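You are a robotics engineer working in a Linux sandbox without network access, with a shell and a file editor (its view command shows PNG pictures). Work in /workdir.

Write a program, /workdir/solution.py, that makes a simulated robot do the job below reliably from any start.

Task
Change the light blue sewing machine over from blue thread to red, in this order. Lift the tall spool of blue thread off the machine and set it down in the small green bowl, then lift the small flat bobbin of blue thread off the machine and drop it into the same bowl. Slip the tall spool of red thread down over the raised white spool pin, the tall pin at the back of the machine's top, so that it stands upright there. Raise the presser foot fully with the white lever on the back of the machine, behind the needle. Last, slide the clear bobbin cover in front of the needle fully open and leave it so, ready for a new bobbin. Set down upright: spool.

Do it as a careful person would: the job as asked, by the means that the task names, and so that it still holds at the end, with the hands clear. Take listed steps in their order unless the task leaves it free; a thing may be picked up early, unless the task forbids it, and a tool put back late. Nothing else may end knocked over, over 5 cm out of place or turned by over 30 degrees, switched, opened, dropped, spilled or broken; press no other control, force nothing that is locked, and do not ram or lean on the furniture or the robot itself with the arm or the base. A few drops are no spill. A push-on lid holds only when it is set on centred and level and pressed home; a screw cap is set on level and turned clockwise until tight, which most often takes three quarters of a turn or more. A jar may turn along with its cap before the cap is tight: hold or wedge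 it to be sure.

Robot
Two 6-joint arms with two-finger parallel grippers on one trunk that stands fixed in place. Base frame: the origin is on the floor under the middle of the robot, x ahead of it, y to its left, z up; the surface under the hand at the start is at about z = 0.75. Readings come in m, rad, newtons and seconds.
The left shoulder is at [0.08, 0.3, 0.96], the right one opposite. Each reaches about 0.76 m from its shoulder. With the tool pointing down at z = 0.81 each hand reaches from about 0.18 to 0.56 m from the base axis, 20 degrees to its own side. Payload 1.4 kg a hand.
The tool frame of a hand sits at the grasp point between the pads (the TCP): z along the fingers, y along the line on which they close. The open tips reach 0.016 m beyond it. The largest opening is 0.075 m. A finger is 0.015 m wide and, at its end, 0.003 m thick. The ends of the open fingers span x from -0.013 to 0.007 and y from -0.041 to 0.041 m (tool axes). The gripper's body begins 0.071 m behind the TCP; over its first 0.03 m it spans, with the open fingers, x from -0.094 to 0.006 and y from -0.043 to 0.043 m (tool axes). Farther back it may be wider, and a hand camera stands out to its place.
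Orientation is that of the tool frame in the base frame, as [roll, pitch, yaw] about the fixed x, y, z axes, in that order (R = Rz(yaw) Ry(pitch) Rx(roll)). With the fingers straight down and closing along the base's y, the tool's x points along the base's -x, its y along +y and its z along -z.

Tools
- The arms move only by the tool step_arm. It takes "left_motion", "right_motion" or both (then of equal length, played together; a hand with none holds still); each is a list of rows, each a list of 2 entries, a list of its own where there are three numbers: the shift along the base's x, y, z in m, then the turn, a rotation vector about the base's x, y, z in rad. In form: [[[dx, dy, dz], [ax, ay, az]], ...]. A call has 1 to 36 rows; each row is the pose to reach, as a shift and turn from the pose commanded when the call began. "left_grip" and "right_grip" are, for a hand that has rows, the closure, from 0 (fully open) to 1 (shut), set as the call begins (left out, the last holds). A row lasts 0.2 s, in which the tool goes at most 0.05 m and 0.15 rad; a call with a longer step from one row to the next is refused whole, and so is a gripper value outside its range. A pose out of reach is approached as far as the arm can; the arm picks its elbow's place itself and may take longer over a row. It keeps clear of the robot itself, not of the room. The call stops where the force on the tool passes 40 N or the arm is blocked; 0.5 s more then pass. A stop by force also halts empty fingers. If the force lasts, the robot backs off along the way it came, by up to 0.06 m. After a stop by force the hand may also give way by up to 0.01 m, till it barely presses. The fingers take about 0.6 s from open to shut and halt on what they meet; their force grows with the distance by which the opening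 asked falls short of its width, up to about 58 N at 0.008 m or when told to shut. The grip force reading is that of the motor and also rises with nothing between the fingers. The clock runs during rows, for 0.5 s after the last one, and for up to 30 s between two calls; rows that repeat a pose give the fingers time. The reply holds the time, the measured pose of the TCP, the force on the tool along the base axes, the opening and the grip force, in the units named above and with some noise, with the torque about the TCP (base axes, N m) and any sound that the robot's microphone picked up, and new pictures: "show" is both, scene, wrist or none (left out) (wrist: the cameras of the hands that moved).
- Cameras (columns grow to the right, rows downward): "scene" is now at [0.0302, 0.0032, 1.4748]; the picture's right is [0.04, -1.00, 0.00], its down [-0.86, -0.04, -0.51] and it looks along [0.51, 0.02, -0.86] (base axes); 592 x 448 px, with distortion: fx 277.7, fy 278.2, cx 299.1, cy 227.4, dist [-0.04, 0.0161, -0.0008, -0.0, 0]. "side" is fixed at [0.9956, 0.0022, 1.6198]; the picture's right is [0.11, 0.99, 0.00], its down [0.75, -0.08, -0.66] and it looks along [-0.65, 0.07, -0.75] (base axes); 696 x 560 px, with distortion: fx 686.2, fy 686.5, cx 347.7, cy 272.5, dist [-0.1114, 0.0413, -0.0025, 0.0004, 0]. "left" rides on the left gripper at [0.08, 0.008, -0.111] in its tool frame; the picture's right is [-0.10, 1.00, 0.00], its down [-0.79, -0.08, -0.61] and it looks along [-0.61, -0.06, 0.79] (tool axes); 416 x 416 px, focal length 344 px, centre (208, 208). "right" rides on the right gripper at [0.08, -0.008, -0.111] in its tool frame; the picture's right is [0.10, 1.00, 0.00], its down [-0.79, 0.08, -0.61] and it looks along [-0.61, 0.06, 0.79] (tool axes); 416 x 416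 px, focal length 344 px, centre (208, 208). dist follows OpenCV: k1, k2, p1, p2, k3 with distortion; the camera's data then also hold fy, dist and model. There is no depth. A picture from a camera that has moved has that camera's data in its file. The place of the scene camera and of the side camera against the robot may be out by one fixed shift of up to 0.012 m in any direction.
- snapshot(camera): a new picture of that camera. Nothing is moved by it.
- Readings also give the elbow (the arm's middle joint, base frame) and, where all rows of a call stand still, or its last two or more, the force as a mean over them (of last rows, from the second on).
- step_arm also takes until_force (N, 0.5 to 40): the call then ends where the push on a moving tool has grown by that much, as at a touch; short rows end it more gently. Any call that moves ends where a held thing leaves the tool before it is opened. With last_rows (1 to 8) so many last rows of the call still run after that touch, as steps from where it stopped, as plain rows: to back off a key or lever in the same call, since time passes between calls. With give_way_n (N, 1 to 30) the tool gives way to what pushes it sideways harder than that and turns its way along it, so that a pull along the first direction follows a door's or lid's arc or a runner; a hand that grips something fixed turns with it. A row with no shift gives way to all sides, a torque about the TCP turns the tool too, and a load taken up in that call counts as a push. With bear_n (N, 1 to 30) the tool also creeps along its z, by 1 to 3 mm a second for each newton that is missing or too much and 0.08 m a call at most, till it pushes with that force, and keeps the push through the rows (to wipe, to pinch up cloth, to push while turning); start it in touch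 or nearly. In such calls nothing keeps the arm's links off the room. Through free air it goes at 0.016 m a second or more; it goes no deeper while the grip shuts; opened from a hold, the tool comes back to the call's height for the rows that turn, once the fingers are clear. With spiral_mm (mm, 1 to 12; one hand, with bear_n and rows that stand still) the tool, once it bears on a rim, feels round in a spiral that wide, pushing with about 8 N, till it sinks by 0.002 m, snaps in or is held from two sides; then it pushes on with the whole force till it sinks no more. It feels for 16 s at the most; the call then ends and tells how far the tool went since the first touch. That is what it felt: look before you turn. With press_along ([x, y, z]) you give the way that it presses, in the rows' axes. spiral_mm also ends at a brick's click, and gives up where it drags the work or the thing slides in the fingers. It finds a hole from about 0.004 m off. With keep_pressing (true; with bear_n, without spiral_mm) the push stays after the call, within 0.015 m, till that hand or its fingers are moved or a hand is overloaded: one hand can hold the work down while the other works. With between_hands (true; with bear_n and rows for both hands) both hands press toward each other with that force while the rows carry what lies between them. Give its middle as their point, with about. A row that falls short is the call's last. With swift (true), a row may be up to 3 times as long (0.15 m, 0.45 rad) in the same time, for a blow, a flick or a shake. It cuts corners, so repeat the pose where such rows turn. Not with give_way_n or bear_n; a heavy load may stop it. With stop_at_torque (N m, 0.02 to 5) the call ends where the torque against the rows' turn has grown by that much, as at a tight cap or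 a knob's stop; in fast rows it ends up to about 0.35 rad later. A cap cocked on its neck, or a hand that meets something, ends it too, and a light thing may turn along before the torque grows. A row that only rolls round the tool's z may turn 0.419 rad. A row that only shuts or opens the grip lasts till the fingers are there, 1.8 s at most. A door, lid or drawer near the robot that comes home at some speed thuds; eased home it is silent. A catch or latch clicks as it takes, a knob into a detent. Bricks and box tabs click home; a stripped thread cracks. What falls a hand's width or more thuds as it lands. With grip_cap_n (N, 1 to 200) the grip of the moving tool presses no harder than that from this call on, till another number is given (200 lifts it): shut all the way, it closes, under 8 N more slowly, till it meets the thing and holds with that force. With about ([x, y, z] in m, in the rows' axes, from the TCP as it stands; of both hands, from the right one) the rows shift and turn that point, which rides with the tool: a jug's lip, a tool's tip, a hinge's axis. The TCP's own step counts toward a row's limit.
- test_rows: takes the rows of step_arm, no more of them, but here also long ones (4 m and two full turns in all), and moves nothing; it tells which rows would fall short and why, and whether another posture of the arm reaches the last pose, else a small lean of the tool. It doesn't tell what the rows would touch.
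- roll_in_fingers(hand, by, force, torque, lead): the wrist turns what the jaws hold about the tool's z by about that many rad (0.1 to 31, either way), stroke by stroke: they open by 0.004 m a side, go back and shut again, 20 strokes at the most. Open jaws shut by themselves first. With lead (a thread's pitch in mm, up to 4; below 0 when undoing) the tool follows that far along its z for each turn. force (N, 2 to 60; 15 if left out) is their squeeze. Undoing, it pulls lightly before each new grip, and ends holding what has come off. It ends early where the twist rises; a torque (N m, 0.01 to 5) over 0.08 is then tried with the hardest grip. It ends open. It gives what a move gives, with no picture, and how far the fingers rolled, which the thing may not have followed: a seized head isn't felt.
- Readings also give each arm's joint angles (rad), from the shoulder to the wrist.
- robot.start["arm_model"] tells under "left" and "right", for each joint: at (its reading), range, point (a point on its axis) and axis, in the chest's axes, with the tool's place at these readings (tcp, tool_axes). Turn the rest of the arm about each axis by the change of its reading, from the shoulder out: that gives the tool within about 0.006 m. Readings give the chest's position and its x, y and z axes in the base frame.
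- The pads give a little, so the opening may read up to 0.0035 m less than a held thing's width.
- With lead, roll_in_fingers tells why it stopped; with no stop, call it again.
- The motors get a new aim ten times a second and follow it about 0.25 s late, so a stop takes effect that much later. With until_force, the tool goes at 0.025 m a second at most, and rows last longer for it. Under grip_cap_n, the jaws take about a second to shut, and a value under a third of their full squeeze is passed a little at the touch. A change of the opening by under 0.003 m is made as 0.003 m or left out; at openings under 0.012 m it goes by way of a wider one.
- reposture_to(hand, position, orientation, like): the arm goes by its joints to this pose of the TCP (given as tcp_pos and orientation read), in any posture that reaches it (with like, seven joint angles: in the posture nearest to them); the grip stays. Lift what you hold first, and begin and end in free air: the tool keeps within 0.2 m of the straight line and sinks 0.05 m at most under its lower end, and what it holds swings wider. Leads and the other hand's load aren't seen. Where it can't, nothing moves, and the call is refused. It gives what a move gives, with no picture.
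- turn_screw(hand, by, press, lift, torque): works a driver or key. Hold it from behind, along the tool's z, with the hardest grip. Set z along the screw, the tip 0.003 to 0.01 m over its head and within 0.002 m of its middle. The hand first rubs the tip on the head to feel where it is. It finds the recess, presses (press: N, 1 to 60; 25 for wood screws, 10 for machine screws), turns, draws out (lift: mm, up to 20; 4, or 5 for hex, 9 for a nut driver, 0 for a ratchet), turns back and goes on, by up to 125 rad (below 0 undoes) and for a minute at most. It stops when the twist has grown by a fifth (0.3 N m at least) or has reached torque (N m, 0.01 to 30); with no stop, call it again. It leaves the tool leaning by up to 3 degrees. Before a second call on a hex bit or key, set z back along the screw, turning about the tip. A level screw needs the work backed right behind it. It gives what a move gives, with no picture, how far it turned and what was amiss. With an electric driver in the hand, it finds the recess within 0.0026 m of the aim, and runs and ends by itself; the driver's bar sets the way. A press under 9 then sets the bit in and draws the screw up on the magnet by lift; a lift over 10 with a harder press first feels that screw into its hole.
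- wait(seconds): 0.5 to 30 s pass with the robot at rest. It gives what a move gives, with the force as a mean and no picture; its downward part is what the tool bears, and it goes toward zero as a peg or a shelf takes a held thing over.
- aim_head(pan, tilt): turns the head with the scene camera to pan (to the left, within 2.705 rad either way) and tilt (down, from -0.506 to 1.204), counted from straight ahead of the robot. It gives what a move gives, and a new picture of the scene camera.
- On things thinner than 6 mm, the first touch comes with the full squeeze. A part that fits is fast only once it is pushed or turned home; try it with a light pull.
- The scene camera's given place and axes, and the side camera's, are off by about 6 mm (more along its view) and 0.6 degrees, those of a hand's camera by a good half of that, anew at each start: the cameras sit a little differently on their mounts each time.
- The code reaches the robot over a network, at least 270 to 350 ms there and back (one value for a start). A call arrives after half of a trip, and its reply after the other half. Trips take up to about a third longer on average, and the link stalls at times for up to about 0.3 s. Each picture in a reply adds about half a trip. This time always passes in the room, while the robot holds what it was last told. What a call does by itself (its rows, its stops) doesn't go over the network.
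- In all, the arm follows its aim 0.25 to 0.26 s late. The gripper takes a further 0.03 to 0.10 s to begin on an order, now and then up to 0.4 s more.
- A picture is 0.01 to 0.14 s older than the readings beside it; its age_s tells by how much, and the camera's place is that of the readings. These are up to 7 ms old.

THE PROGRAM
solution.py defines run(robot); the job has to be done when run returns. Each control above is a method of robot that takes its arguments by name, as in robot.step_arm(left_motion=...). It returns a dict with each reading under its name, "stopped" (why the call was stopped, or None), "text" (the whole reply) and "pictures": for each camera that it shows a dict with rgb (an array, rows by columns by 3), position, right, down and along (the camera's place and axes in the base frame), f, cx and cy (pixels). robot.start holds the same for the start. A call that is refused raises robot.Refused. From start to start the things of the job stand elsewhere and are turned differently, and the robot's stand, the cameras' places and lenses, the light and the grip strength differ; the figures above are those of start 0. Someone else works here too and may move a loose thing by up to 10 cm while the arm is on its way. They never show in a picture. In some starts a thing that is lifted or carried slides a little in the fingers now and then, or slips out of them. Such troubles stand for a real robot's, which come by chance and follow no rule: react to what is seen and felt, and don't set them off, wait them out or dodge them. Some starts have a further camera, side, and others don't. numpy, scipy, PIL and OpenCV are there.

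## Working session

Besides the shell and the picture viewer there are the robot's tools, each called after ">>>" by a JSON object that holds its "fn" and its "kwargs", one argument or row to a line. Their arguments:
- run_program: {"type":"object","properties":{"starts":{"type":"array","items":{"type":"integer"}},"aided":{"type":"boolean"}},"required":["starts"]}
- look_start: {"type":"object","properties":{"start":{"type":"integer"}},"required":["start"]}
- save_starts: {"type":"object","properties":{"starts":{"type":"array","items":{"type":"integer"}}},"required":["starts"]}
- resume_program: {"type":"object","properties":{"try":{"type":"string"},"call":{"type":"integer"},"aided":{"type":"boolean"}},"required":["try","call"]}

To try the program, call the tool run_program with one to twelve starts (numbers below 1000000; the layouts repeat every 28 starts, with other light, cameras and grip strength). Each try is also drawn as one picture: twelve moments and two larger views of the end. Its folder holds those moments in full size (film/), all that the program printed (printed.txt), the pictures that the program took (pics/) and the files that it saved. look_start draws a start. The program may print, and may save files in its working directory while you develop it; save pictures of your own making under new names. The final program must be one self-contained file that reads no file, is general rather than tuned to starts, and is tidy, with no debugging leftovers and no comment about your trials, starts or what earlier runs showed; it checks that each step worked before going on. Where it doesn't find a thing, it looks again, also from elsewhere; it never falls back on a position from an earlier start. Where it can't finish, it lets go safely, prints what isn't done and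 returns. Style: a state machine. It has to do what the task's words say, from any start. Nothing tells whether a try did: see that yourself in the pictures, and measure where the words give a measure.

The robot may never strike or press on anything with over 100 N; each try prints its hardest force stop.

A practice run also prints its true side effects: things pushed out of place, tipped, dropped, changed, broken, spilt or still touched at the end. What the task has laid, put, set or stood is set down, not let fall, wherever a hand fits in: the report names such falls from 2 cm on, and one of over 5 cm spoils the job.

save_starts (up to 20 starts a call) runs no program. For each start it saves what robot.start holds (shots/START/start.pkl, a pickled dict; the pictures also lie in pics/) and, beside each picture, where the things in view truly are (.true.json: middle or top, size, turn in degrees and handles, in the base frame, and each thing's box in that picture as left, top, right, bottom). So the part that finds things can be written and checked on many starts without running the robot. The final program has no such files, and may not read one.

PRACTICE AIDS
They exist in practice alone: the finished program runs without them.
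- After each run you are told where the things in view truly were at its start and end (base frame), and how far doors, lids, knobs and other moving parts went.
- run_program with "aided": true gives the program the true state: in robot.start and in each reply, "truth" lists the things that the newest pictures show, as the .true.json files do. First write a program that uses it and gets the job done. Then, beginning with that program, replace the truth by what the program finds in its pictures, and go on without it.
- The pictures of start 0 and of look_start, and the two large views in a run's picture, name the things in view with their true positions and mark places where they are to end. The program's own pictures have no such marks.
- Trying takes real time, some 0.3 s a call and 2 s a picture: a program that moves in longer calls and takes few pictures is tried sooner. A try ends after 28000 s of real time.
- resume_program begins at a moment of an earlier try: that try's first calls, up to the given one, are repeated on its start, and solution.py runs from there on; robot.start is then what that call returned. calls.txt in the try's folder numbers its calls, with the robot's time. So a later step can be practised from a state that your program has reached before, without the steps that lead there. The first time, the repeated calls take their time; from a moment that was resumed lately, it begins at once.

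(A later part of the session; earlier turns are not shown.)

```bash
cd /workdir; ls; ls src dev; cat build.sh; wc -l src/*; cat src/a_geom.py src/b_shapes.py src/c_models.py
```

```text
build.sh
dev
pics
runs
shots
solution.py
src
start0
dev:
P1.pkl
P2.pkl
ba.py
ba38.pkl
ba38b.pkl
ba38c.pkl
bl.py
data.py
e1.py
e2.py
e3.py
em.py
errfit.py
errfit2.py
explib.py
fitfinger.py
fitfinger2.py
fitmach.py
fr.py
fr2.py
gauge.py
hook.py
joint.py
kin.py
lagdata.py
lay.py
lib.py
ls.py
machine_param.py
mont.py
poses38.pkl
rect.py
show.py
x0.py
x1.py
x2.py
x3.py
x4.py
x5.py

src:
a_geom.py
b_shapes.py
c_models.py
d_view.py
e_chain.py
f_room.py
g_arm.py
h_find.py
#!/bin/bash
# build.sh [dev files...] : solution.py from src/ plus the given development files
cd /workdir; cat src/*.py "$@" > solution.py; python -c "import ast;ast.parse(open('solution.py').read())"; wc -l solution.py
  139 src/a_geom.py
  148 src/b_shapes.py
  167 src/c_models.py
  181 src/d_view.py
  155 src/e_chain.py
  102 src/f_room.py
  305 src/g_arm.py
   84 src/h_find.py
 1281 total
"""Change a sewing machine over from blue thread to red.

The arms' readings are some degrees off, so each arm is calibrated against the machine itself: a model of the
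machine's edges is fitted to the hand camera's pictures. All work is planned in the machine's frame, whose origin lies
on the table under the spool pin, with x toward the handwheel, y toward the machine's back and z up.
The job itself is the state machine at the end of the file.
"""
import itertools
from collections import Counter, namedtuple
from enum import Enum

import cv2
import numpy as np
from scipy.spatial.transform import Rotation

MM = 0.001
DEGREE = np.pi / 180
ALONG, BACK, UP = np.eye(3)


# ---------------------------------------------------------------- geometry
# A pose is a 4x4 matrix. A twist is (shift, turn) about the origin of its frame. Most helpers also take stacks.

def mm(*values):
    return np.array(values, float) * MM


def length(v):
    return np.linalg.norm(v, axis=-1)


def unit(v):
    v = np.asarray(v, float)
    return v / np.maximum(length(v), 1e-12)[..., None]


def dot(a, b):
    return np.sum(a * b, axis=-1)


def skew(v):
    return np.cross(np.eye(3), np.asarray(v, float)[..., None, :])


def rotm(v):
    K, half_turns = skew(v), length(v)[..., None, None] / np.pi
    return np.eye(3) + np.sinc(half_turns) * K + 0.5 * np.sinc(half_turns / 2) ** 2 * (K @ K)


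def rotv(R):
    return Rotation.from_matrix(R.reshape(-1, 3, 3)).as_rotvec().reshape(R.shape[:-1])


def nearest_rotation(M):
    u, _, vt = np.linalg.svd(M)
    return u @ vt


def pose(position=(0, 0, 0), R=np.eye(3)):
    T = np.zeros(np.broadcast_shapes(np.shape(position)[:-1], R.shape[:-2]) + (4, 4))
    T[..., :3, :3], T[..., :3, 3], T[..., 3, 3] = R, position, 1
    return T


def place(T):
    return T[..., :3, 3]


def axes(T):
    return T[..., :3, :3]


def inv(T):
    R = axes(T).swapaxes(-1, -2)
    return pose(-dot(R, place(T)[..., None, :]), R)


def apply(T, points):
    points = np.asarray(points, float)
    return points @ axes(T).swapaxes(-1, -2) + (place(T)[..., None, :] if points.ndim > 1 else place(T))


def shifted(T, shift):
    return pose(place(T) + shift, axes(T))


def twist_pose(d):
    return pose(d[..., :3], rotm(d[..., 3:]))


def pose_twist(T):
    return np.concatenate([place(T), rotv(axes(T))], -1)


def difference(A, B):
    """The shift and the turn, along the outer frame's axes, that take pose B to pose A."""
    return np.concatenate([place(A) - place(B), rotv(axes(A) @ axes(B).swapaxes(-1, -2))], -1)


def between(A, B, shares):
    step = np.outer(shares, difference(B, A))
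    return pose(place(A) + step[:, :3], rotm(step[:, 3:]) @ axes(A))


def spread(shift, turn):
    """Covariance of a twist from standard deviations in mm and degrees."""
    return np.diag(np.r_[np.ones(3) * shift * MM, np.ones(3) * turn * DEGREE] ** 2 + 1e-14)


def carried(covariance, T):
    """The covariance of a twist in the frame T, as one in the frame that T is given in."""
    A = np.block([[axes(T), skew(place(T)) @ axes(T)], [np.zeros((3, 3)), axes(T)]])
    return A @ covariance @ A.T


def level(heading):
    """The level direction of this heading in degrees."""
    heading = np.radians(heading)
    return np.stack([np.cos(heading), np.sin(heading), 0 * heading], -1)


def heading_of(v):
    return np.degrees(np.arctan2(v[..., 1], v[..., 0]))


def turned(degrees, axis=UP):
    return pose(R=rotm(np.multiply.outer(np.radians(degrees), axis)))


def hand_pose(position, heading, pitch, roll=0.0):
    """Tool pose with the fingers pointing along `heading` and `pitch` degrees below level."""
    return pose(position) @ turned(heading) @ turned(np.add(pitch, 90), BACK) @ turned(roll)


def grid(*ranges):
    """All combinations of the values, as one array for each range."""
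    return np.array(list(itertools.product(*ranges)), float).T


# ---------------------------------------------------------------- shapes
# Things are found by their edges. Each edge names the colour mix that rises when one leaves the thing across it.

LIGHTER, DARKER, LESS_BLUE, BLUER, LESS_RED, LESS_NAVY, LESS_GREEN, WARMER, ANY_CHANGE = range(9)
COLOUR_MIX = np.array([[.35, .45, .2], [-.35, -.45, -.2], [1, 0, -1], [-1, 0, 1], [-.8, 1, 0], [.4, .6, -.8],
                       [.8, -1.3, .5], [1, .3, -.6], [.2, .3, .5]], np.float32)


class Shape:
    """Edge samples of a rigid thing, given in mm in its own frame."""

    def __init__(self):
        self.parts = []

    def _add(self, name, mix, painted, centre, tangent, face1, face2, radius):
        centre = np.atleast_2d(centre) * MM
        vectors = [np.broadcast_to(unit(v), centre.shape) for v in (tangent, face1, face2)]
        numbers = [np.broadcast_to(v, len(centre)) for v in (radius * MM, mix, painted, name)]
        self.parts.append([centre] + vectors + numbers)

    def ridge(self, name, mix, centre, tangent, face1, face2, radius=0.0):
        """A rounded edge between two faces; it shows where it lies on the outline."""
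        self._add(name, mix, False, centre, tangent, face1, face2, radius)

    def mark(self, name, mix, centre, outward, face):
        """A change of colour on a face; it shows where the face does."""
        self._add(name, mix, True, centre, np.cross(face, outward), face, outward, 0.0)

    def line(self, name, mix, start, end, outward, face, step=0.7):
        """A straight edge that shows wherever `face` does."""
        self._add(name, mix, True, along(start, end, step), np.subtract(end, start), face, outward, 0.0)

    def rod(self, name, mix, start, end, radius, step=1.0):
        """The two sides of a round bar."""
        axis = unit(np.subtract(end, start))
        a = unit(np.cross(axis, [0.6, 0.64, 0.48]))
        faces = [a, np.cross(axis, a), -a, -np.cross(axis, a), a]
        for face1, face2 in zip(faces, faces[1:]):
            self.ridge(name, mix, along(start, end, step), axis, face1, face2, radius)

    def rim(self, name, mix, centre, face, radius):
        """The round end of a bar."""
        out = fan(face, radius)
        self.ridge(name, mix, centre + radius * out, np.cross(face, out), face, out)

    def lathe(self, name, mix, profile):
        """A body of revolution about z; the profile of (radius, z) runs from the bottom round to the top."""
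        ways = unit(np.diff(profile, axis=0))
        for (radius, z), before, after in zip(profile[1:], ways, ways[1:]):
            out = fan(UP, radius)
            self.ridge(name, mix, radius * out + z * UP, np.cross(UP, out),
                       before[1] * out - before[0] * UP, after[1] * out - after[0] * UP)

    def block(self, name, mix, frame, halves, rounding):
        """A box with rounded edges about the pose `frame`."""
        ways = axes(frame).T
        spans = ways * (np.array(halves) - rounding)[:, None]
        for i, a, b in itertools.product(range(3), (-1, 1), (-1, 1)):
            middle = place(frame) / MM + a * spans[i - 1] + b * spans[i - 2]
            self.ridge(name, mix, along(middle - spans[i], middle + spans[i], 0.8), ways[i],
                       a * ways[i - 1], b * ways[i - 2], rounding)

    def disc(self, name, mix, centre, face, radius):
        out = fan(face, radius)
        self.mark(name, mix, centre + radius * out, out, face)

    def band(self, name, mix, centre, outward, radius):
        """A change of colour round a bar."""
        out = fan(outward, radius)
        self.mark(name, mix, centre + radius * out, outward, out)

    def panel(self, name, mix, corners, face, step=1.5):
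        corners = np.array(corners, float)
        for a, b in zip(corners, np.roll(corners, -1, 0)):
            self.mark(name, mix, along(a, b, step), (a + b) / 2 - corners.mean(0), face)

    def slab(self, name, mix, profile, front, back, rounding):
        """A profile in x and z, drawn out from y = front(points) to y = back, with its edges rounded."""
        points, normals, corners = rounded_outline(profile)
        tangents, radius = np.cross(normals, [0, 1, 0]), rounding(points)
        for y, side in ((front(points), -1), (back, 1)):
            centre = points - radius[:, None] * normals
            centre[:, 1] = y - side * radius
            self.ridge(name, mix, centre, tangents, normals, [0, side, 0], radius)
        for centre, face1, face2, bend in corners:
            ends = [centre + [0, y, 0] for y in (front(centre[None])[0] + 4, back - 4)]
            self.ridge(name, mix, along(*ends, 2.0), [0, 1, 0], face1, face2, bend)

    def done(self):
        (self.centre, self.tangent, self.face1, self.face2,
         self.radius, self.mix, self.painted, self.name) = map(np.concatenate, zip(*self.parts))
        return self

    def outline(self, eye):
        """Every sample's place and outward direction as seen from `eye`, and whether it shows."""
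        to_eye = unit(eye - self.centre)
        distance = np.linalg.norm(eye - self.centre, axis=1)
        lean = self.radius / distance
        seen1, seen2 = dot(self.face1, to_eye) - lean, dot(self.face2, to_eye) - lean
        out = unit(np.cross(self.tangent, to_eye))
        out *= np.where(dot(out, self.face1 + self.face2) < 0, -1, 1)[:, None]
        points = self.centre + self.radius[:, None] * (out + lean[:, None] * to_eye)
        out = np.where(self.painted[:, None], self.face2, out)
        shows = np.where(self.painted, seen1 > 0.2, seen1 * seen2 < 0)
        return points, out, shows

    def edges(self, eye):
        """Indices, places, outward directions and colour mixes of the samples that show."""
        points, out, shows = self.outline(eye)
        index = np.flatnonzero(shows)
        return index, points[index], out[index], self.mix[index]


def along(start, end, step):
    start, end = np.asarray(start, float), np.asarray(end, float)
    count = max(1, int(np.linalg.norm(end - start) / step + 0.37))
    return start + np.outer((np.arange(count) + 0.5) / count, end - start)


def fan(axis, radius):
    """Directions all round an axis, about a millimetre apart at this radius."""
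    a = unit(np.cross(axis, [0.6, 0.64, 0.48]))
    turn = np.linspace(0, 2 * np.pi, int(np.clip(6.1 * radius, 16, 120)), endpoint=False)
    return np.outer(np.cos(turn), a) + np.outer(np.sin(turn), np.cross(unit(axis), a))


def rounded_outline(profile):
    """Samples of an anticlockwise polygon of (x, z, corner radius): points, normals and the convex corners."""
    vertices = np.array([[x, 0, z] for x, z, _ in profile], float)
    ways = unit(np.roll(vertices, -1, 0) - vertices)
    faces = np.cross([0, 1, 0], ways)
    arcs, corners = [], []
    for i, (_, _, bend) in enumerate(profile):
        side = np.sign(faces[i] @ ways[i - 1])
        centre = vertices[i] - side * bend * (faces[i - 1] + faces[i]) / (1 + faces[i - 1] @ faces[i])
        normals = unit(along(faces[i - 1], faces[i], 1.7 / bend))
        arcs.append((centre + side * bend * faces[i - 1], centre + side * bend * normals, normals,
                     centre + side * bend * faces[i]))
        if side > 0:
            corners.append((centre, faces[i - 1], faces[i], bend))
    points, normals = [], []
    for i, (_, arc, arc_normals, end) in enumerate(arcs):
        straight = along(end, arcs[(i + 1) % len(arcs)][0], 2.0)
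        points += [arc, straight]
        normals += [arc_normals, np.tile(faces[i], (len(straight), 1))]
    return np.concatenate(points), np.concatenate(normals), corners


# ---------------------------------------------------------------- the things

class Machine(Shape):
    """The sewing machine's outline and markings, without the parts of it that hide one another."""

    BODY = [(56.8, 30, 3), (58.4, 235.8, 11.2), (-196.9, 235.8, 13.6), (-197.4, 150.7, 59.3), (-187.5, 125.9, 14.3),
            (-110.8, 125.9, 8.9), (-109.5, 161.8, 14.5), (-29.7, 161.8, 17.5), (-29.7, 67, 21.3), (-213.7, 67, 4),
            (-213.7, 25.2, 17.8), (-105.9, 25.2, 1), (-105.9, 30, 1)]
    BASE = [(59.6, 2.8, 2.5), (59.6, 40.4, 3), (-107.4, 40.4, 3), (-107.4, 12.7, 1), (-207.5, 12.7, 3),
            (-207.5, 2.8, 2.5)]
    SCREWS = [(-173.1, 199.5), (-63, 199.5), (36.9, 199.5), (16.4, 89.6), (-163.5, 45.4)]
    FRONT, REAR, BASE_FRONT, BASE_REAR = -78.9, 18.9, -82.4, 22.4
    DIAL, DIAL_RADIUS = np.array([-77.2, -92.5, 197.9]), 24.8
    AIR, IN_BODY, IN_BASE, IN_DIAL = range(4)

    def __init__(self):
        super().__init__()
        self.slab('body', LESS_BLUE, self.BODY, self.front, self.REAR,
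                  lambda p: np.where((p[:, 2] < 80) & (p[:, 0] < 0), 4.2, 5.5))
        self.slab('base', WARMER, self.BASE, lambda p: np.full(len(p), self.BASE_FRONT), self.BASE_REAR,
                  lambda p: np.full(len(p), 2.0))
        for y, face in ((self.FRONT, -BACK), (self.REAR, BACK)):
            self.mark('joint', LIGHTER, along((-102, y, 40.8), (50, y, 40.8), 2), UP, face)
        for x, z in self.SCREWS:
            self.disc('screw', BLUER, (x, self.REAR, z), BACK, 2.8)
        for name, mix, face, y, (x0, x1, z0, z1) in (('label', BLUER, BACK, 19.2, (-10.4, 39.6, 118.4, 140.6)),
                                                     ('slot', LIGHTER, BACK, 18.9, (-153.9, -144.3, 139.4, 161.5)),
                                                     ('plate', LIGHTER, -BACK, -79.1, (-43.2, 47.5, 186.5, 208.4))):
            self.panel(name, mix, [(x0, y, z0), (x1, y, z0), (x1, y, z1), (x0, y, z1)], face)
        self.rim('dial', BLUER, self.DIAL, -BACK, self.DIAL_RADIUS)
        self.rim('dial', BLUER, self.DIAL + 12.6 * BACK, BACK, self.DIAL_RADIUS)
        self.disc('well', LIGHTER, (-148.3, -52, 64.2), UP, 12.3)
        self.done()
        self.section = np.zeros((320, 300), np.uint8)
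        for kind, profile in ((self.IN_BODY, self.BODY), (self.IN_BASE, self.BASE)):
            cv2.fillPoly(self.section, [np.int32(np.rint(rounded_outline(profile)[0][:, [2, 0]] + [0, 230]))], kind)

    def front(self, p):
        return self.FRONT + 0.4 * np.maximum(169.2 - p[:, 2], 0) * ((p[:, 0] < -90) & (p[:, 2] > 100))

    def solid(self, points):
        """Which part of the machine each point lies in."""
        p = points.reshape(-1, 3) / MM
        x, y, z = p.T
        kind = self.section[np.clip(np.rint(x + 230).astype(int), 0, 319), np.clip(np.rint(z).astype(int), 0, 299)]
        kind = kind * np.where(kind == self.IN_BODY, (y > self.front(p)) & (y < self.REAR),
                               (y > self.BASE_FRONT) & (y < self.BASE_REAR))
        in_dial = np.hypot(x - self.DIAL[0], z - self.DIAL[2]) < self.DIAL_RADIUS - 1
        kind[in_dial & (y > self.DIAL[1] + 2) & (y < self.FRONT)] = self.IN_DIAL
        return kind.reshape(points.shape[:-1])

    def hides(self, points, eye):
        ray = np.arange(6, 280, 6)[:, None] * MM * unit(eye - points)[:, None]
        return self.solid(points[:, None] + ray).any(1)

    def edges(self, eye):
        index, points, out, mix = super().edges(eye)
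        name, painted = self.name[index], self.painted[index]
        off = np.where(painted[:, None], 4 * self.face1[index] + np.outer(name == 'joint', 2 * UP), 1.5 * out)
        start = points + off * MM
        hidden = self.hides(start, eye) | (self.solid(start) != self.AIR) & (name != 'dial') & ~painted
        behind = self.solid(start[:, None] - np.arange(6, 280, 6)[:, None] * MM * unit(eye - points)[:, None])
        behind = behind[np.arange(len(index)), (behind != self.AIR).argmax(1)] * ~painted
        mix = np.where((name == 'body') & (behind == self.IN_BASE), DARKER, mix)
        faint = np.where(name == 'body', np.isin(behind, (self.IN_BODY, self.IN_DIAL)),
                         (name == 'base') & ((behind != self.AIR) | (points[:, 2] < 5 * MM)))
        keep = ~hidden & ~faint
        return index[keep], points[keep], out[keep], mix[keep]


MACHINE = Machine()

# A finger's outline as the hand camera sees it, in the tool frame, with y counted outward from the pad.
FINGER_OUTLINE = np.array([(-43.6, 0, -39.8), (-31, 0, -20.8), (-17.3, 0, 1), (-4.6, 0, 15.2), (6.3, 0, 15.2),
                           (6.3, 2.7, 15.2), (8.9, 5.9, -15.1), (8.9, 19.2, -46.8)])


def on_finger(points, side, gap):
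    return (np.asarray(points, float) + [0, gap / MM / 2, 0]) * [1, side, 1]


def fingers_shape(gap):
    shape = Shape()
    for side in (-1, 1):
        corners = on_finger(FINGER_OUTLINE, side, gap)
        outwards = [(-1, 0, .5)] * 3 + [-side * BACK, UP, side * BACK, side * BACK]
        for a, b, outward in zip(corners, corners[1:], outwards):
            shape.line('finger', LIGHTER, a, b, outward, (.6, 0, -.8))
    return shape.done()


TOP, BED = 236 * MM, 66.5 * MM
PIN, PIN_TIP = pose(mm(-0.4, 0.5, 236)), mm(-0.4, 0.5, 282.2)
WINDER = pose(mm(19.2, -23.1, 240))
KNOB = pose(mm(41, -19.7, 236))
LEVER_PIVOT, LEVER_SWING = pose(mm(-149, 16, 150)), 55
COVER_FRONT, COVER_TRAVEL = mm(-149, -80, 66.5), 34 * MM
BOWL_FLOOR = 6 * MM
BOWL_WALL = np.array([(0, 4), (24, 4), (40, 11), (52, 26), (58, 44)], float)
BOWL_OUTSIDE = np.array([(28, 4), (40, 9), (49, 17), (55, 27), (58.5, 38), (59.3, 44.5), (58, 46), (55, 46)])


def pin_shape():
    shape = Shape()
    shape.rod('shaft', ANY_CHANGE, 4 * UP, 35 * UP, 2.4)
    shape.rod('cap', ANY_CHANGE, 38 * UP, 44 * UP, 2.85)
    shape.rim('cap', ANY_CHANGE, 46.2 * UP, UP, 1.5)
    return shape.done()


def lever_shape():
    shape = Shape()
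    shape.rod('stem', ANY_CHANGE, (0, 15, -5.5), (0, 23, -12.5), 3.0)
    shape.block('paddle', ANY_CHANGE, pose(mm(0, 31.8, -19.7)) @ turned(-37, ALONG), (8, 7.8, 2.3), 1.0)
    return shape.done()


BARE_PIN, LEVER = pin_shape(), lever_shape()


class Thing:
    """A loose, round thing. Its frame lies in the middle of its foot. `profile` outlines its coloured part in mm."""

    def __init__(self, name, colour, shape, profile, radius, height):
        self.name, self.colour, self.shape = name, colour, shape.done()
        self.radius, self.height, self.middle = radius * MM, height * MM, height * MM / 2 * UP
        self.skin = np.concatenate([r * fan(UP, 5) + z * UP for r, z in profile]) * MM
        self.rests = [pose()]

    def patch(self, eye):
        """Points that span the coloured part as it shows from `eye`."""
        return self.skin

    def solid(self, foot):
        return post(foot, self.radius / MM, self.height / MM)


class Bowl(Thing):
    def __init__(self):
        shape = Shape()
        shape.lathe('wall', LESS_GREEN, BOWL_OUTSIDE)
        super().__init__('bowl', 'green', shape, BOWL_OUTSIDE, 60, 46)

    def solid(self, foot):
        return dish(foot)


class Reel(Thing):
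    """Thread wound between two flanges. It stands on one of them or lies on its side."""

    def __init__(self, name, colour, wound, low, high, radius, height):
        shape, mix = Shape(), {'blue': LESS_NAVY, 'red': LESS_RED}[colour]
        shape.rod('side', mix, (low + 1) * UP, (high - 1) * UP, wound)
        shape.band('flange', mix, high * UP, UP, wound)
        shape.band('flange', mix, low * UP, -UP, wound)
        super().__init__(name, colour, shape, [(wound, low), (wound, high)], radius, height)
        self.rests += list(pose(self.radius * UP) @ turned(np.arange(0, 180, 15)) @ turned(90, BACK) @ pose(-self.middle))

    def patch(self, eye):
        return self.skin[dot(unit(self.skin * [1, 1, 0]), unit(eye - self.skin)) > -0.1]


BOWL = Bowl()
BOBBIN = Reel('blue bobbin', 'blue', 8.85, 1.5, 9.9, 10, 11.5)
BLUE_SPOOL, RED_SPOOL = (Reel(f'{colour} spool', colour, 11.8, 3.1, 41.1, 13, 44) for colour in ('blue', 'red'))
```

```bash
cd /workdir; cat src/d_view.py src/e_chain.py
```

```text
# ---------------------------------------------------------------- pictures and edge fitting

class View:
    """A picture with its lens. `camera` is its pose as the robot reports it."""

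    def __init__(self, picture):
        self.rgb = np.asarray(picture['rgb'], np.float32)
        self.height, self.width = self.rgb.shape[:2]
        self.focal = np.array([picture['f'], picture.get('fy', picture['f'])])
        self.centre = np.array([picture['cx'], picture['cy']]) - 0.5
        self.dist = np.array(picture.get('dist', np.zeros(5)), float)
        self.camera = pose(picture['position'], nearest_rotation(np.c_[picture['right'], picture['down'], picture['along']]))
        self.clear = np.zeros((self.height, self.width), np.uint8)
        self.clear[3:-3, 3:-3] = 1
        self._slopes = {}

    def project(self, points):
        xy = points[..., :2] / np.maximum(points[..., 2:], 0.005)
        if self.dist.any():
            k1, k2, p1, p2, k3 = self.dist
            x, y = xy[..., :1], xy[..., 1:]
            r2 = np.minimum(x * x + y * y, 4.0)
            xy = xy * (1 + r2 * (k1 + r2 * (k2 + r2 * k3))) + np.concatenate(
                [2 * p1 * x * y + p2 * (r2 + 2 * x * x), p1 * (r2 + 2 * y * y) + 2 * p2 * x * y], -1)
        return xy * self.focal + self.centre

    def rays(self, pixels):
        xy = (np.asarray(pixels, float).reshape(-1, 1, 2) - self.centre) / self.focal
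        xy = cv2.undistortPoints(xy, np.eye(3), self.dist)[:, 0]
        return np.c_[xy, np.ones(len(xy))]

    def hide(self, points, margin):
        """Leave the convex hull of these points out of all fits."""
        points = apply(inv(self.camera), points)
        if points[:, 2].max() < 0.02:
            return
        hull = cv2.convexHull(np.clip(np.rint(self.project(points)), -5000, 5000).astype(np.int32))
        cv2.fillConvexPoly(self.clear, hull, 0)
        cv2.polylines(self.clear, [hull], True, 0, 2 * margin + 1)

    def is_clear(self, pixels):
        return self.at(self.clear, pixels) > 0

    def colours(self, pixels):
        spots = np.asarray(pixels, np.float32).reshape(len(pixels), -1, 2)
        found = cv2.remap(self.rgb, spots, None, cv2.INTER_LINEAR, borderMode=cv2.BORDER_REPLICATE)
        return found.reshape(np.shape(pixels)[:-1] + (3,))

    def tint(self, name):
        """How well each pixel has this colour, from 0 to 1."""
        smooth = cv2.GaussianBlur(self.rgb, (0, 0), 0.7)
        logs = np.log(smooth + 10)
        greys = logs[np.ptp(logs, axis=2) < 0.2]
        r, g, b = np.moveaxis(logs - np.median(greys - greys.mean(1, keepdims=True), 0), 2, 0)
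        ramp = lambda value, start, end: np.clip((value - start) / (end - start), 0, 1)
        return {'light blue': ramp(b - r, .1, .22) * ramp(b - r, .6, .45) * ramp(smooth[..., 2], 70, 100),
                'green': ramp(g - (r + b) / 2, .04, .08) * ramp(b - r, -.25, -.12) * ramp(g - b, -.04, .02),
                'red': ramp(r - g, .35, .6) * ramp(g - b, .28, .16),
                'blue': ramp(b - r, .3, .5) * ramp(b - g, .18, .3)}[name]

    def at(self, image, pixels):
        u = np.clip(np.rint(pixels[..., 0]).astype(int), 0, self.width - 1)
        v = np.clip(np.rint(pixels[..., 1]).astype(int), 0, self.height - 1)
        return image[v, u]

    def slopes(self, blur):
        """Per colour mix and pixel the direction of the edge there, of length 0 (none) to 1 (strong)."""
        if blur not in self._slopes:
            smooth = cv2.GaussianBlur(self.rgb, (0, 0), blur)
            brightness = smooth.max(2)[None, :, :, None] + 60
            slope = np.stack([np.moveaxis(np.gradient(smooth, axis=a) @ COLOUR_MIX.T, 2, 0) for a in (1, 0)], -1)
            slope *= 2.5 * blur / brightness
            self._slopes[blur] = slope / (np.linalg.norm(slope, axis=-1, keepdims=True) + 0.09)
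        return self._slopes[blur]


class Fit:
    """The pose of a shape in a camera's frame, found from a guess with the covariance of a twist in the shape's frame."""

    def __init__(self, view, shape, guess, covariance, search=True):
        self.view, self.shape, self.guess, self.pose = view, shape, guess, guess
        self.covariance = covariance
        self.information = np.zeros((6, 6))
        self.seen = self.found = self.names = ()
        if search:
            self._search()
        for reach in (4.0, 3.0, 2.0, 2.0):
            self._refine(reach)

    @property
    def count(self):
        return int(np.sum(self.found))

    @property
    def share(self):
        return self.count / max(len(self.found), 1)

    def share_of(self, *names):
        chosen = np.isin(self.names, names)
        return float(np.mean(self.found[chosen])) if chosen.any() else 0.0

    def _samples(self, spacing):
        """The edge samples that show, about `spacing` pixels apart: pixels, normals and how they follow a twist."""
        index, points, out, mix = self.shape.edges(place(inv(self.pose)))
        at = lambda p: self.view.project(apply(self.pose, p))
        pixels = at(points)
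        cell = np.c_[np.floor(pixels / spacing), mix]
        keep = np.unique(cell, axis=0, return_index=True)[1]
        keep = keep[apply(self.pose, points[keep])[:, 2] > 0.02]
        index, points, out, mix, pixels = index[keep], points[keep], out[keep], mix[keep], pixels[keep]
        by_shift = np.stack([(at(points + 1e-5 * e) - pixels) / 1e-5 for e in np.eye(3)], -1)
        normals = unit(np.einsum('nij,nj->ni', by_shift, self.shape.tangent[index])[:, ::-1] * [1, -1])
        normals *= np.sign(np.einsum('ni,nij,nj->n', normals, by_shift, out))[:, None]
        by_twist = np.concatenate([by_shift, np.cross(points[:, None], by_shift)], -1)
        return index, points, pixels, normals, mix, by_twist

    def _search(self):
        """Annealed random search for the pose whose edges agree best with the picture."""
        _, points, pixels, normals, mix, by_twist = self._samples(5.0)
        near = np.all((pixels > -60) & (pixels < [self.view.width + 60, self.view.height + 60]), 1)
        if near.sum() < 8:
            return
        random = np.random.default_rng(0)
        pick = random.permutation(np.flatnonzero(near))[:260]
        points, normals, mix, by_twist = points[pick], normals[pick], mix[pick], by_twist[pick]
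        root = np.linalg.cholesky(self.covariance)
        motion = np.einsum('ni,nij->nj', normals, by_twist) @ root
        squares, modes = np.linalg.eigh(motion.T @ motion / len(pick))
        sway = np.sqrt(np.maximum(squares, 1e-9))
        blurs = [b for b in (6.0, 3.0) if b < sway.max() / 1.5] + [1.5, 1.5]
        trials = random.normal(size=(int(np.clip(np.prod(1 + 2.5 * sway / blurs[0]) * 12, 500, 12000)), 6)) * 1.3
        trials[0] = 0
        for blur in blurs[:1] + blurs:
            at = self.view.project(apply(self.guess @ twist_pose(trials @ (root @ modes).T), points))
            u = np.clip(np.rint(at[..., 0]).astype(int), 0, self.view.width - 1)
            v = np.clip(np.rint(at[..., 1]).astype(int), 0, self.view.height - 1)
            slope = self.view.slopes(blur)[mix, v, u]
            rise, aslant = dot(slope, normals), dot(slope, normals[:, ::-1] * [1, -1])
            agree = np.where(mix == ANY_CHANGE, np.abs(rise), rise) - 0.7 * np.abs(aslant)
            score = np.where(self.view.clear[v, u], np.maximum(agree, 0), 0.15).sum(1) - 0.4 * dot(trials, trials)
            best = trials[np.argsort(-score)[:16]]
            jitter = np.minimum(0.5 * blur / sway, 0.7) * random.normal(size=(50, 16, 6)) * random.random((50, 16, 1))
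            trials = np.r_[best, (best + jitter).reshape(-1, 6)]
        self.pose = self.guess @ twist_pose(root @ modes @ best[0])

    def _refine(self, reach):
        """Measure each edge across its line, within `reach` pixels, and fit the pose to the measurements."""
        index, _, pixels, normals, mix, by_twist = self._samples(3.0)
        keep = self.view.is_clear(pixels + 2 * normals) & self.view.is_clear(pixels - 2 * normals)
        index, pixels, normals, mix, by_twist = index[keep], pixels[keep], normals[keep], mix[keep], by_twist[keep]
        self.names, self.found = self.shape.name[index], np.zeros(len(index), bool)
        if len(index) < 6:
            return
        across = np.arange(-reach - 2.5, reach + 2.51, 0.5)
        spots = (pixels[:, None, None] + across[None, :, None, None] * normals[:, None, None]
                + np.array([-1.0, 0, 1])[None, None, :, None] * (normals[:, ::-1] * [1, -1])[:, None, None])
        colours = self.view.colours(spots).mean(2)
        kernel = np.array([-.15, -.3, -.35, -.2, 0, .2, .35, .3, .15])
        change = np.lib.stride_tricks.sliding_window_view(colours / (colours.max((1, 2), keepdims=True) + 60), 9, 1) @ kernel
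        rise = np.where((mix == ANY_CHANGE)[:, None], 0.7 * length(change), dot(change, COLOUR_MIX[mix][:, None]))
        left, middle, right = rise[:, :-2], rise[:, 1:-1], rise[:, 2:]
        places = across[5:-5]
        peaks = np.where((middle >= left) & (middle > right), middle, 0)
        k = (peaks * np.exp(-0.5 * (places / reach) ** 2)).argmax(1)
        n = np.arange(len(k))
        bend = np.minimum(left[n, k] - 2 * middle[n, k] + right[n, k], -1e-9)
        offset = places[k] + 0.25 * np.clip((left[n, k] - right[n, k]) / bend, -1, 1)
        strength = np.clip((peaks[n, k] - 0.025) / 0.06, 0, 1)
        J = np.einsum('ni,nij->nj', normals, by_twist)
        prior = np.linalg.inv(self.covariance)
        so_far, step = pose_twist(inv(self.guess) @ self.pose), np.zeros(6)
        for _ in range(5):
            error = offset - J @ step
            weight = strength / (1 + (error / (0.3 * reach)) ** 2) ** 2 / 0.8 ** 2
            self.information = J.T @ (J * weight[:, None])
            step = np.linalg.solve(self.information + prior, J.T @ (weight * offset) - prior @ so_far)
        self.pose = self.pose @ twist_pose(step)
        self.found = (strength > 0.15) & (np.abs(offset - J @ step) < 1.2)
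        self.seen = index, pixels, normals, offset, weight, J


# ---------------------------------------------------------------- kinematics and calibration

class Chain:
    """An arm's joints as the robot describes them. Takes one posture or a stack of them."""

    WEIGHTS = np.array([1, 1, 1, 0.2, 0.2, 0.2])

    def __init__(self, model, chest):
        self.used = np.flatnonzero(np.any(model['axis'], 1))
        self.rest = np.array(model['at'])[self.used]
        self.points = apply(chest, model['point'])[self.used]
        self.ways = unit(model['axis'])[self.used] @ axes(chest).T
        self.tool = chest @ pose(model['tcp'], nearest_rotation(np.transpose(model['tool_axes'])))
        self.screws = np.zeros((6, 4, 4))
        self.screws[:, :3, :3], self.screws[:, :3, 3] = skew(self.ways), np.cross(self.points, self.ways)
        self.low, self.high = np.array(model['range'])[self.used].T + [[0.05], [-0.05]]
        upper_arm, forearm = unit(np.diff(self.points[1:4], axis=0))
        self.straight_elbow = self.rest[2] - np.arccos(upper_arm @ forearm)
        self.low[2] = self.straight_elbow + 0.3
        self.elbow_up = np.where(np.arange(6) == 2, self.straight_elbow + 0.02, -np.inf)

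    def forward(self, q):
        """The tool's pose, and a point on and the direction of each joint's axis."""
        angles = (q - self.rest)[..., None, None]
        links = np.eye(4) + np.sin(angles) * self.screws + (1 - np.cos(angles)) * (self.screws @ self.screws)
        for j in range(1, 6):
            links[..., j, :, :] = links[..., j - 1, :, :] @ links[..., j, :, :]
        return (links[..., 5, :, :] @ self.tool, dot(axes(links), self.points[:, None]) + place(links),
                dot(axes(links), self.ways[:, None]))

    def jacobian(self, q):
        """The tool's pose, and for each joint the shift and turn that it gives the tool."""
        tool, points, ways = self.forward(q)
        return tool, np.concatenate([np.cross(ways, place(tool)[..., None, :] - points), ways], -1)

    def solve(self, target, q, limited=True):
        """The postures for the target poses, starting from q, and whether they get there."""
        shape = target.shape[:-2]
        q, target = np.broadcast_to(q, shape + (6,)).reshape(-1, 6).copy(), target.reshape(-1, 4, 4)
        busy, size = np.arange(len(q)), np.zeros(len(q))
        for _ in range(30):
            tool, J = self.jacobian(q[busy])
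            miss = difference(target[busy], tool) * self.WEIGHTS
            size[busy] = length(miss)
            J = J * self.WEIGHTS
            damping = (2e-5 + 0.05 * size[busy] ** 2)[:, None, None] * np.eye(6)
            step = np.linalg.solve(J @ J.swapaxes(1, 2) + damping, J @ miss[..., None])[..., 0]
            new = q[busy] + step * np.minimum(1, 0.4 / (np.abs(step).max(1, keepdims=True) + 1e-9))
            new = np.clip(new, self.low, self.high) if limited else np.maximum(new, self.elbow_up)
            moving = length(new - q[busy]) > 2e-4
            q[busy], busy = new, busy[moving]
            if not len(busy):
                break
        return q.reshape(shape + (6,)), size.reshape(shape) < 0.5 * MM

    def sharpened(self, q, reading):
        """Coarse joint readings, bettered by the finer reading of the tool's pose."""
        tool, J = self.jacobian(q)
        weights = np.repeat([5, 0.6], 3)
        J = J * weights
        return q + np.linalg.solve(J @ J.T + np.eye(6), J @ (difference(reading, tool) * weights))

    def slack(self, q):
        """How far the postures keep from the joints' ends, in rad."""
        return np.minimum(q - self.low, self.high - q).min(-1)


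class Calibration:
    """Where an arm's hand truly is in the machine's frame, learnt from poses measured with its camera.

    The errors are the joints' offsets, a twist of the arm's root and a twist of the tool. What they leave over is
    taken as a smooth function of the posture (a Gaussian process).
    """

    PRIOR = np.diag(np.r_[np.radians([.6, .6, .6, 4.5, 2, 2.5]), mm(9, 9, 9), np.radians([.6, .6, 1]),
                          mm(2, 2, 2), np.radians([.4, .4, .4])] ** 2)
    BEND_WEIGHTS, BEND_DAMPING = np.array([1, 1, 1, 0.43, 0.43, 0.43]), 1.45e-4
    LEFT_OVER, REACH, NOISE = spread(1.0, 0.2), 0.5, spread(0.2, 0.06)

    def __init__(self, chain, base):
        self.chain, self.base = chain, base
        self.errors = np.zeros(18)
        self.postures, self.seen, self.noise = np.zeros((0, 6)), np.zeros((0, 4, 4)), np.zeros((0, 6, 6))
        self.slopes, self.precision, self.weights = np.zeros((0, 18)), np.zeros((0, 0)), np.zeros((0, 6))

    def deflection(self, q, errors=None):
        """By how much the links stand off the motors: the offsets, and a bend that makes up for their shift at rest."""
        offsets = (self.errors if errors is None else errors)[..., :6]
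        moved = place(self.chain.forward(self.chain.rest + offsets)[0]) - place(self.chain.tool)
        J = self.chain.jacobian(q)[1] * self.BEND_WEIGHTS
        bend = np.linalg.solve(J @ J.swapaxes(-1, -2) + self.BEND_DAMPING * np.eye(6), J[..., :3])
        return offsets - dot(bend, moved[..., None, :])

    def _root(self, errors):
        return twist_pose(errors[..., 6:12]) @ self.base

    def _rigid(self, q, errors):
        return self._root(errors) @ self.chain.forward(q + self.deflection(q, errors))[0] @ twist_pose(errors[..., 12:])

    def _slopes(self, q):
        nudged = self._rigid(q[..., None, :], self.errors + 1e-5 * np.eye(18))
        return pose_twist(inv(self._rigid(q, self.errors))[..., None, :, :] @ nudged).swapaxes(-1, -2) / 1e-5

    def _likeness(self, q):
        return np.exp(-0.5 * (length(q[..., None, :] - self.postures) / self.REACH) ** 2)

    def _left_over(self, q):
        return twist_pose(self._likeness(q) @ self.weights @ self.LEFT_OVER)

    def tool(self, q):
        return self._rigid(q, self.errors) @ self._left_over(q)

    def joints(self, q):
        return apply(self._root(self.errors), self.chain.forward(q + self.deflection(q))[1])

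    def solve(self, target, q):
        """The readings at which the tool is truly at the target poses, and whether it gets there."""
        from_root, elbow = inv(self._root(self.errors)), np.eye(6)[2]
        links = q + self.deflection(q)
        for _ in range(2):
            goal = from_root @ target @ inv(twist_pose(self.errors[12:]) @ self._left_over(q))
            links, reached = self.chain.solve(goal, links, limited=False)
            q = np.maximum(links, self.chain.elbow_up + 0.8)
            for _ in range(6):
                deflection = self.deflection(q)
                miss, slope = links - q - deflection, (self.deflection(q + 1e-3 * elbow) - deflection) / 1e-3
                q = q + miss - slope * np.clip(miss[..., 2:3] / np.maximum(1 + slope[..., 2:3], 0.15), -0.3, 0.3)
                q = np.maximum(q, self.chain.elbow_up)
        return q, reached & (length(miss) < 1e-3) & (self.slack(q) > 0)

    def slack(self, q):
        """How far the postures keep from the joints' ends and from the arm's farthest reach, in rad."""
        bent = [q[..., 2] + more + self.deflection(q + more * np.eye(6)[2])[..., 2] for more in (0, -0.1)]
        return np.minimum(self.chain.slack(q), np.minimum(bent[0] - self.chain.straight_elbow - 0.22, 10 * (bent[0] - bent[1])))

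    def doubt(self, q):
        """Covariance of the tool's pose, as a twist in its own frame."""
        J = self._slopes(q)
        shared = J @ self.PRIOR @ self.slopes.T + np.kron(self._likeness(q), self.LEFT_OVER)
        return J @ self.PRIOR @ J.T + self.LEFT_OVER + self.NOISE - shared @ self.precision @ shared.T

    def learn(self, q, tool, covariance):
        self.postures, self.seen = np.r_[self.postures, [q]], np.r_[self.seen, [tool]]
        self.noise = np.r_[self.noise, [covariance + self.NOISE]]
        count = len(self.postures)
        noise = np.einsum('ij,iab->iajb', np.eye(count), self.noise).reshape(6 * count, -1)
        unexplained = noise + np.kron(self._likeness(self.postures), self.LEFT_OVER)
        for _ in range(4 if count < 6 else 1):
            self.slopes = self._slopes(self.postures).reshape(-1, 18)
            misses = pose_twist(inv(self._rigid(self.postures, self.errors)) @ self.seen).ravel()
            self.precision = np.linalg.inv(self.slopes @ self.PRIOR @ self.slopes.T + unexplained)
            weights = self.precision @ (misses + self.slopes @ self.errors)
            self.errors, self.weights = self.PRIOR @ self.slopes.T @ weights, weights.reshape(-1, 6)
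```

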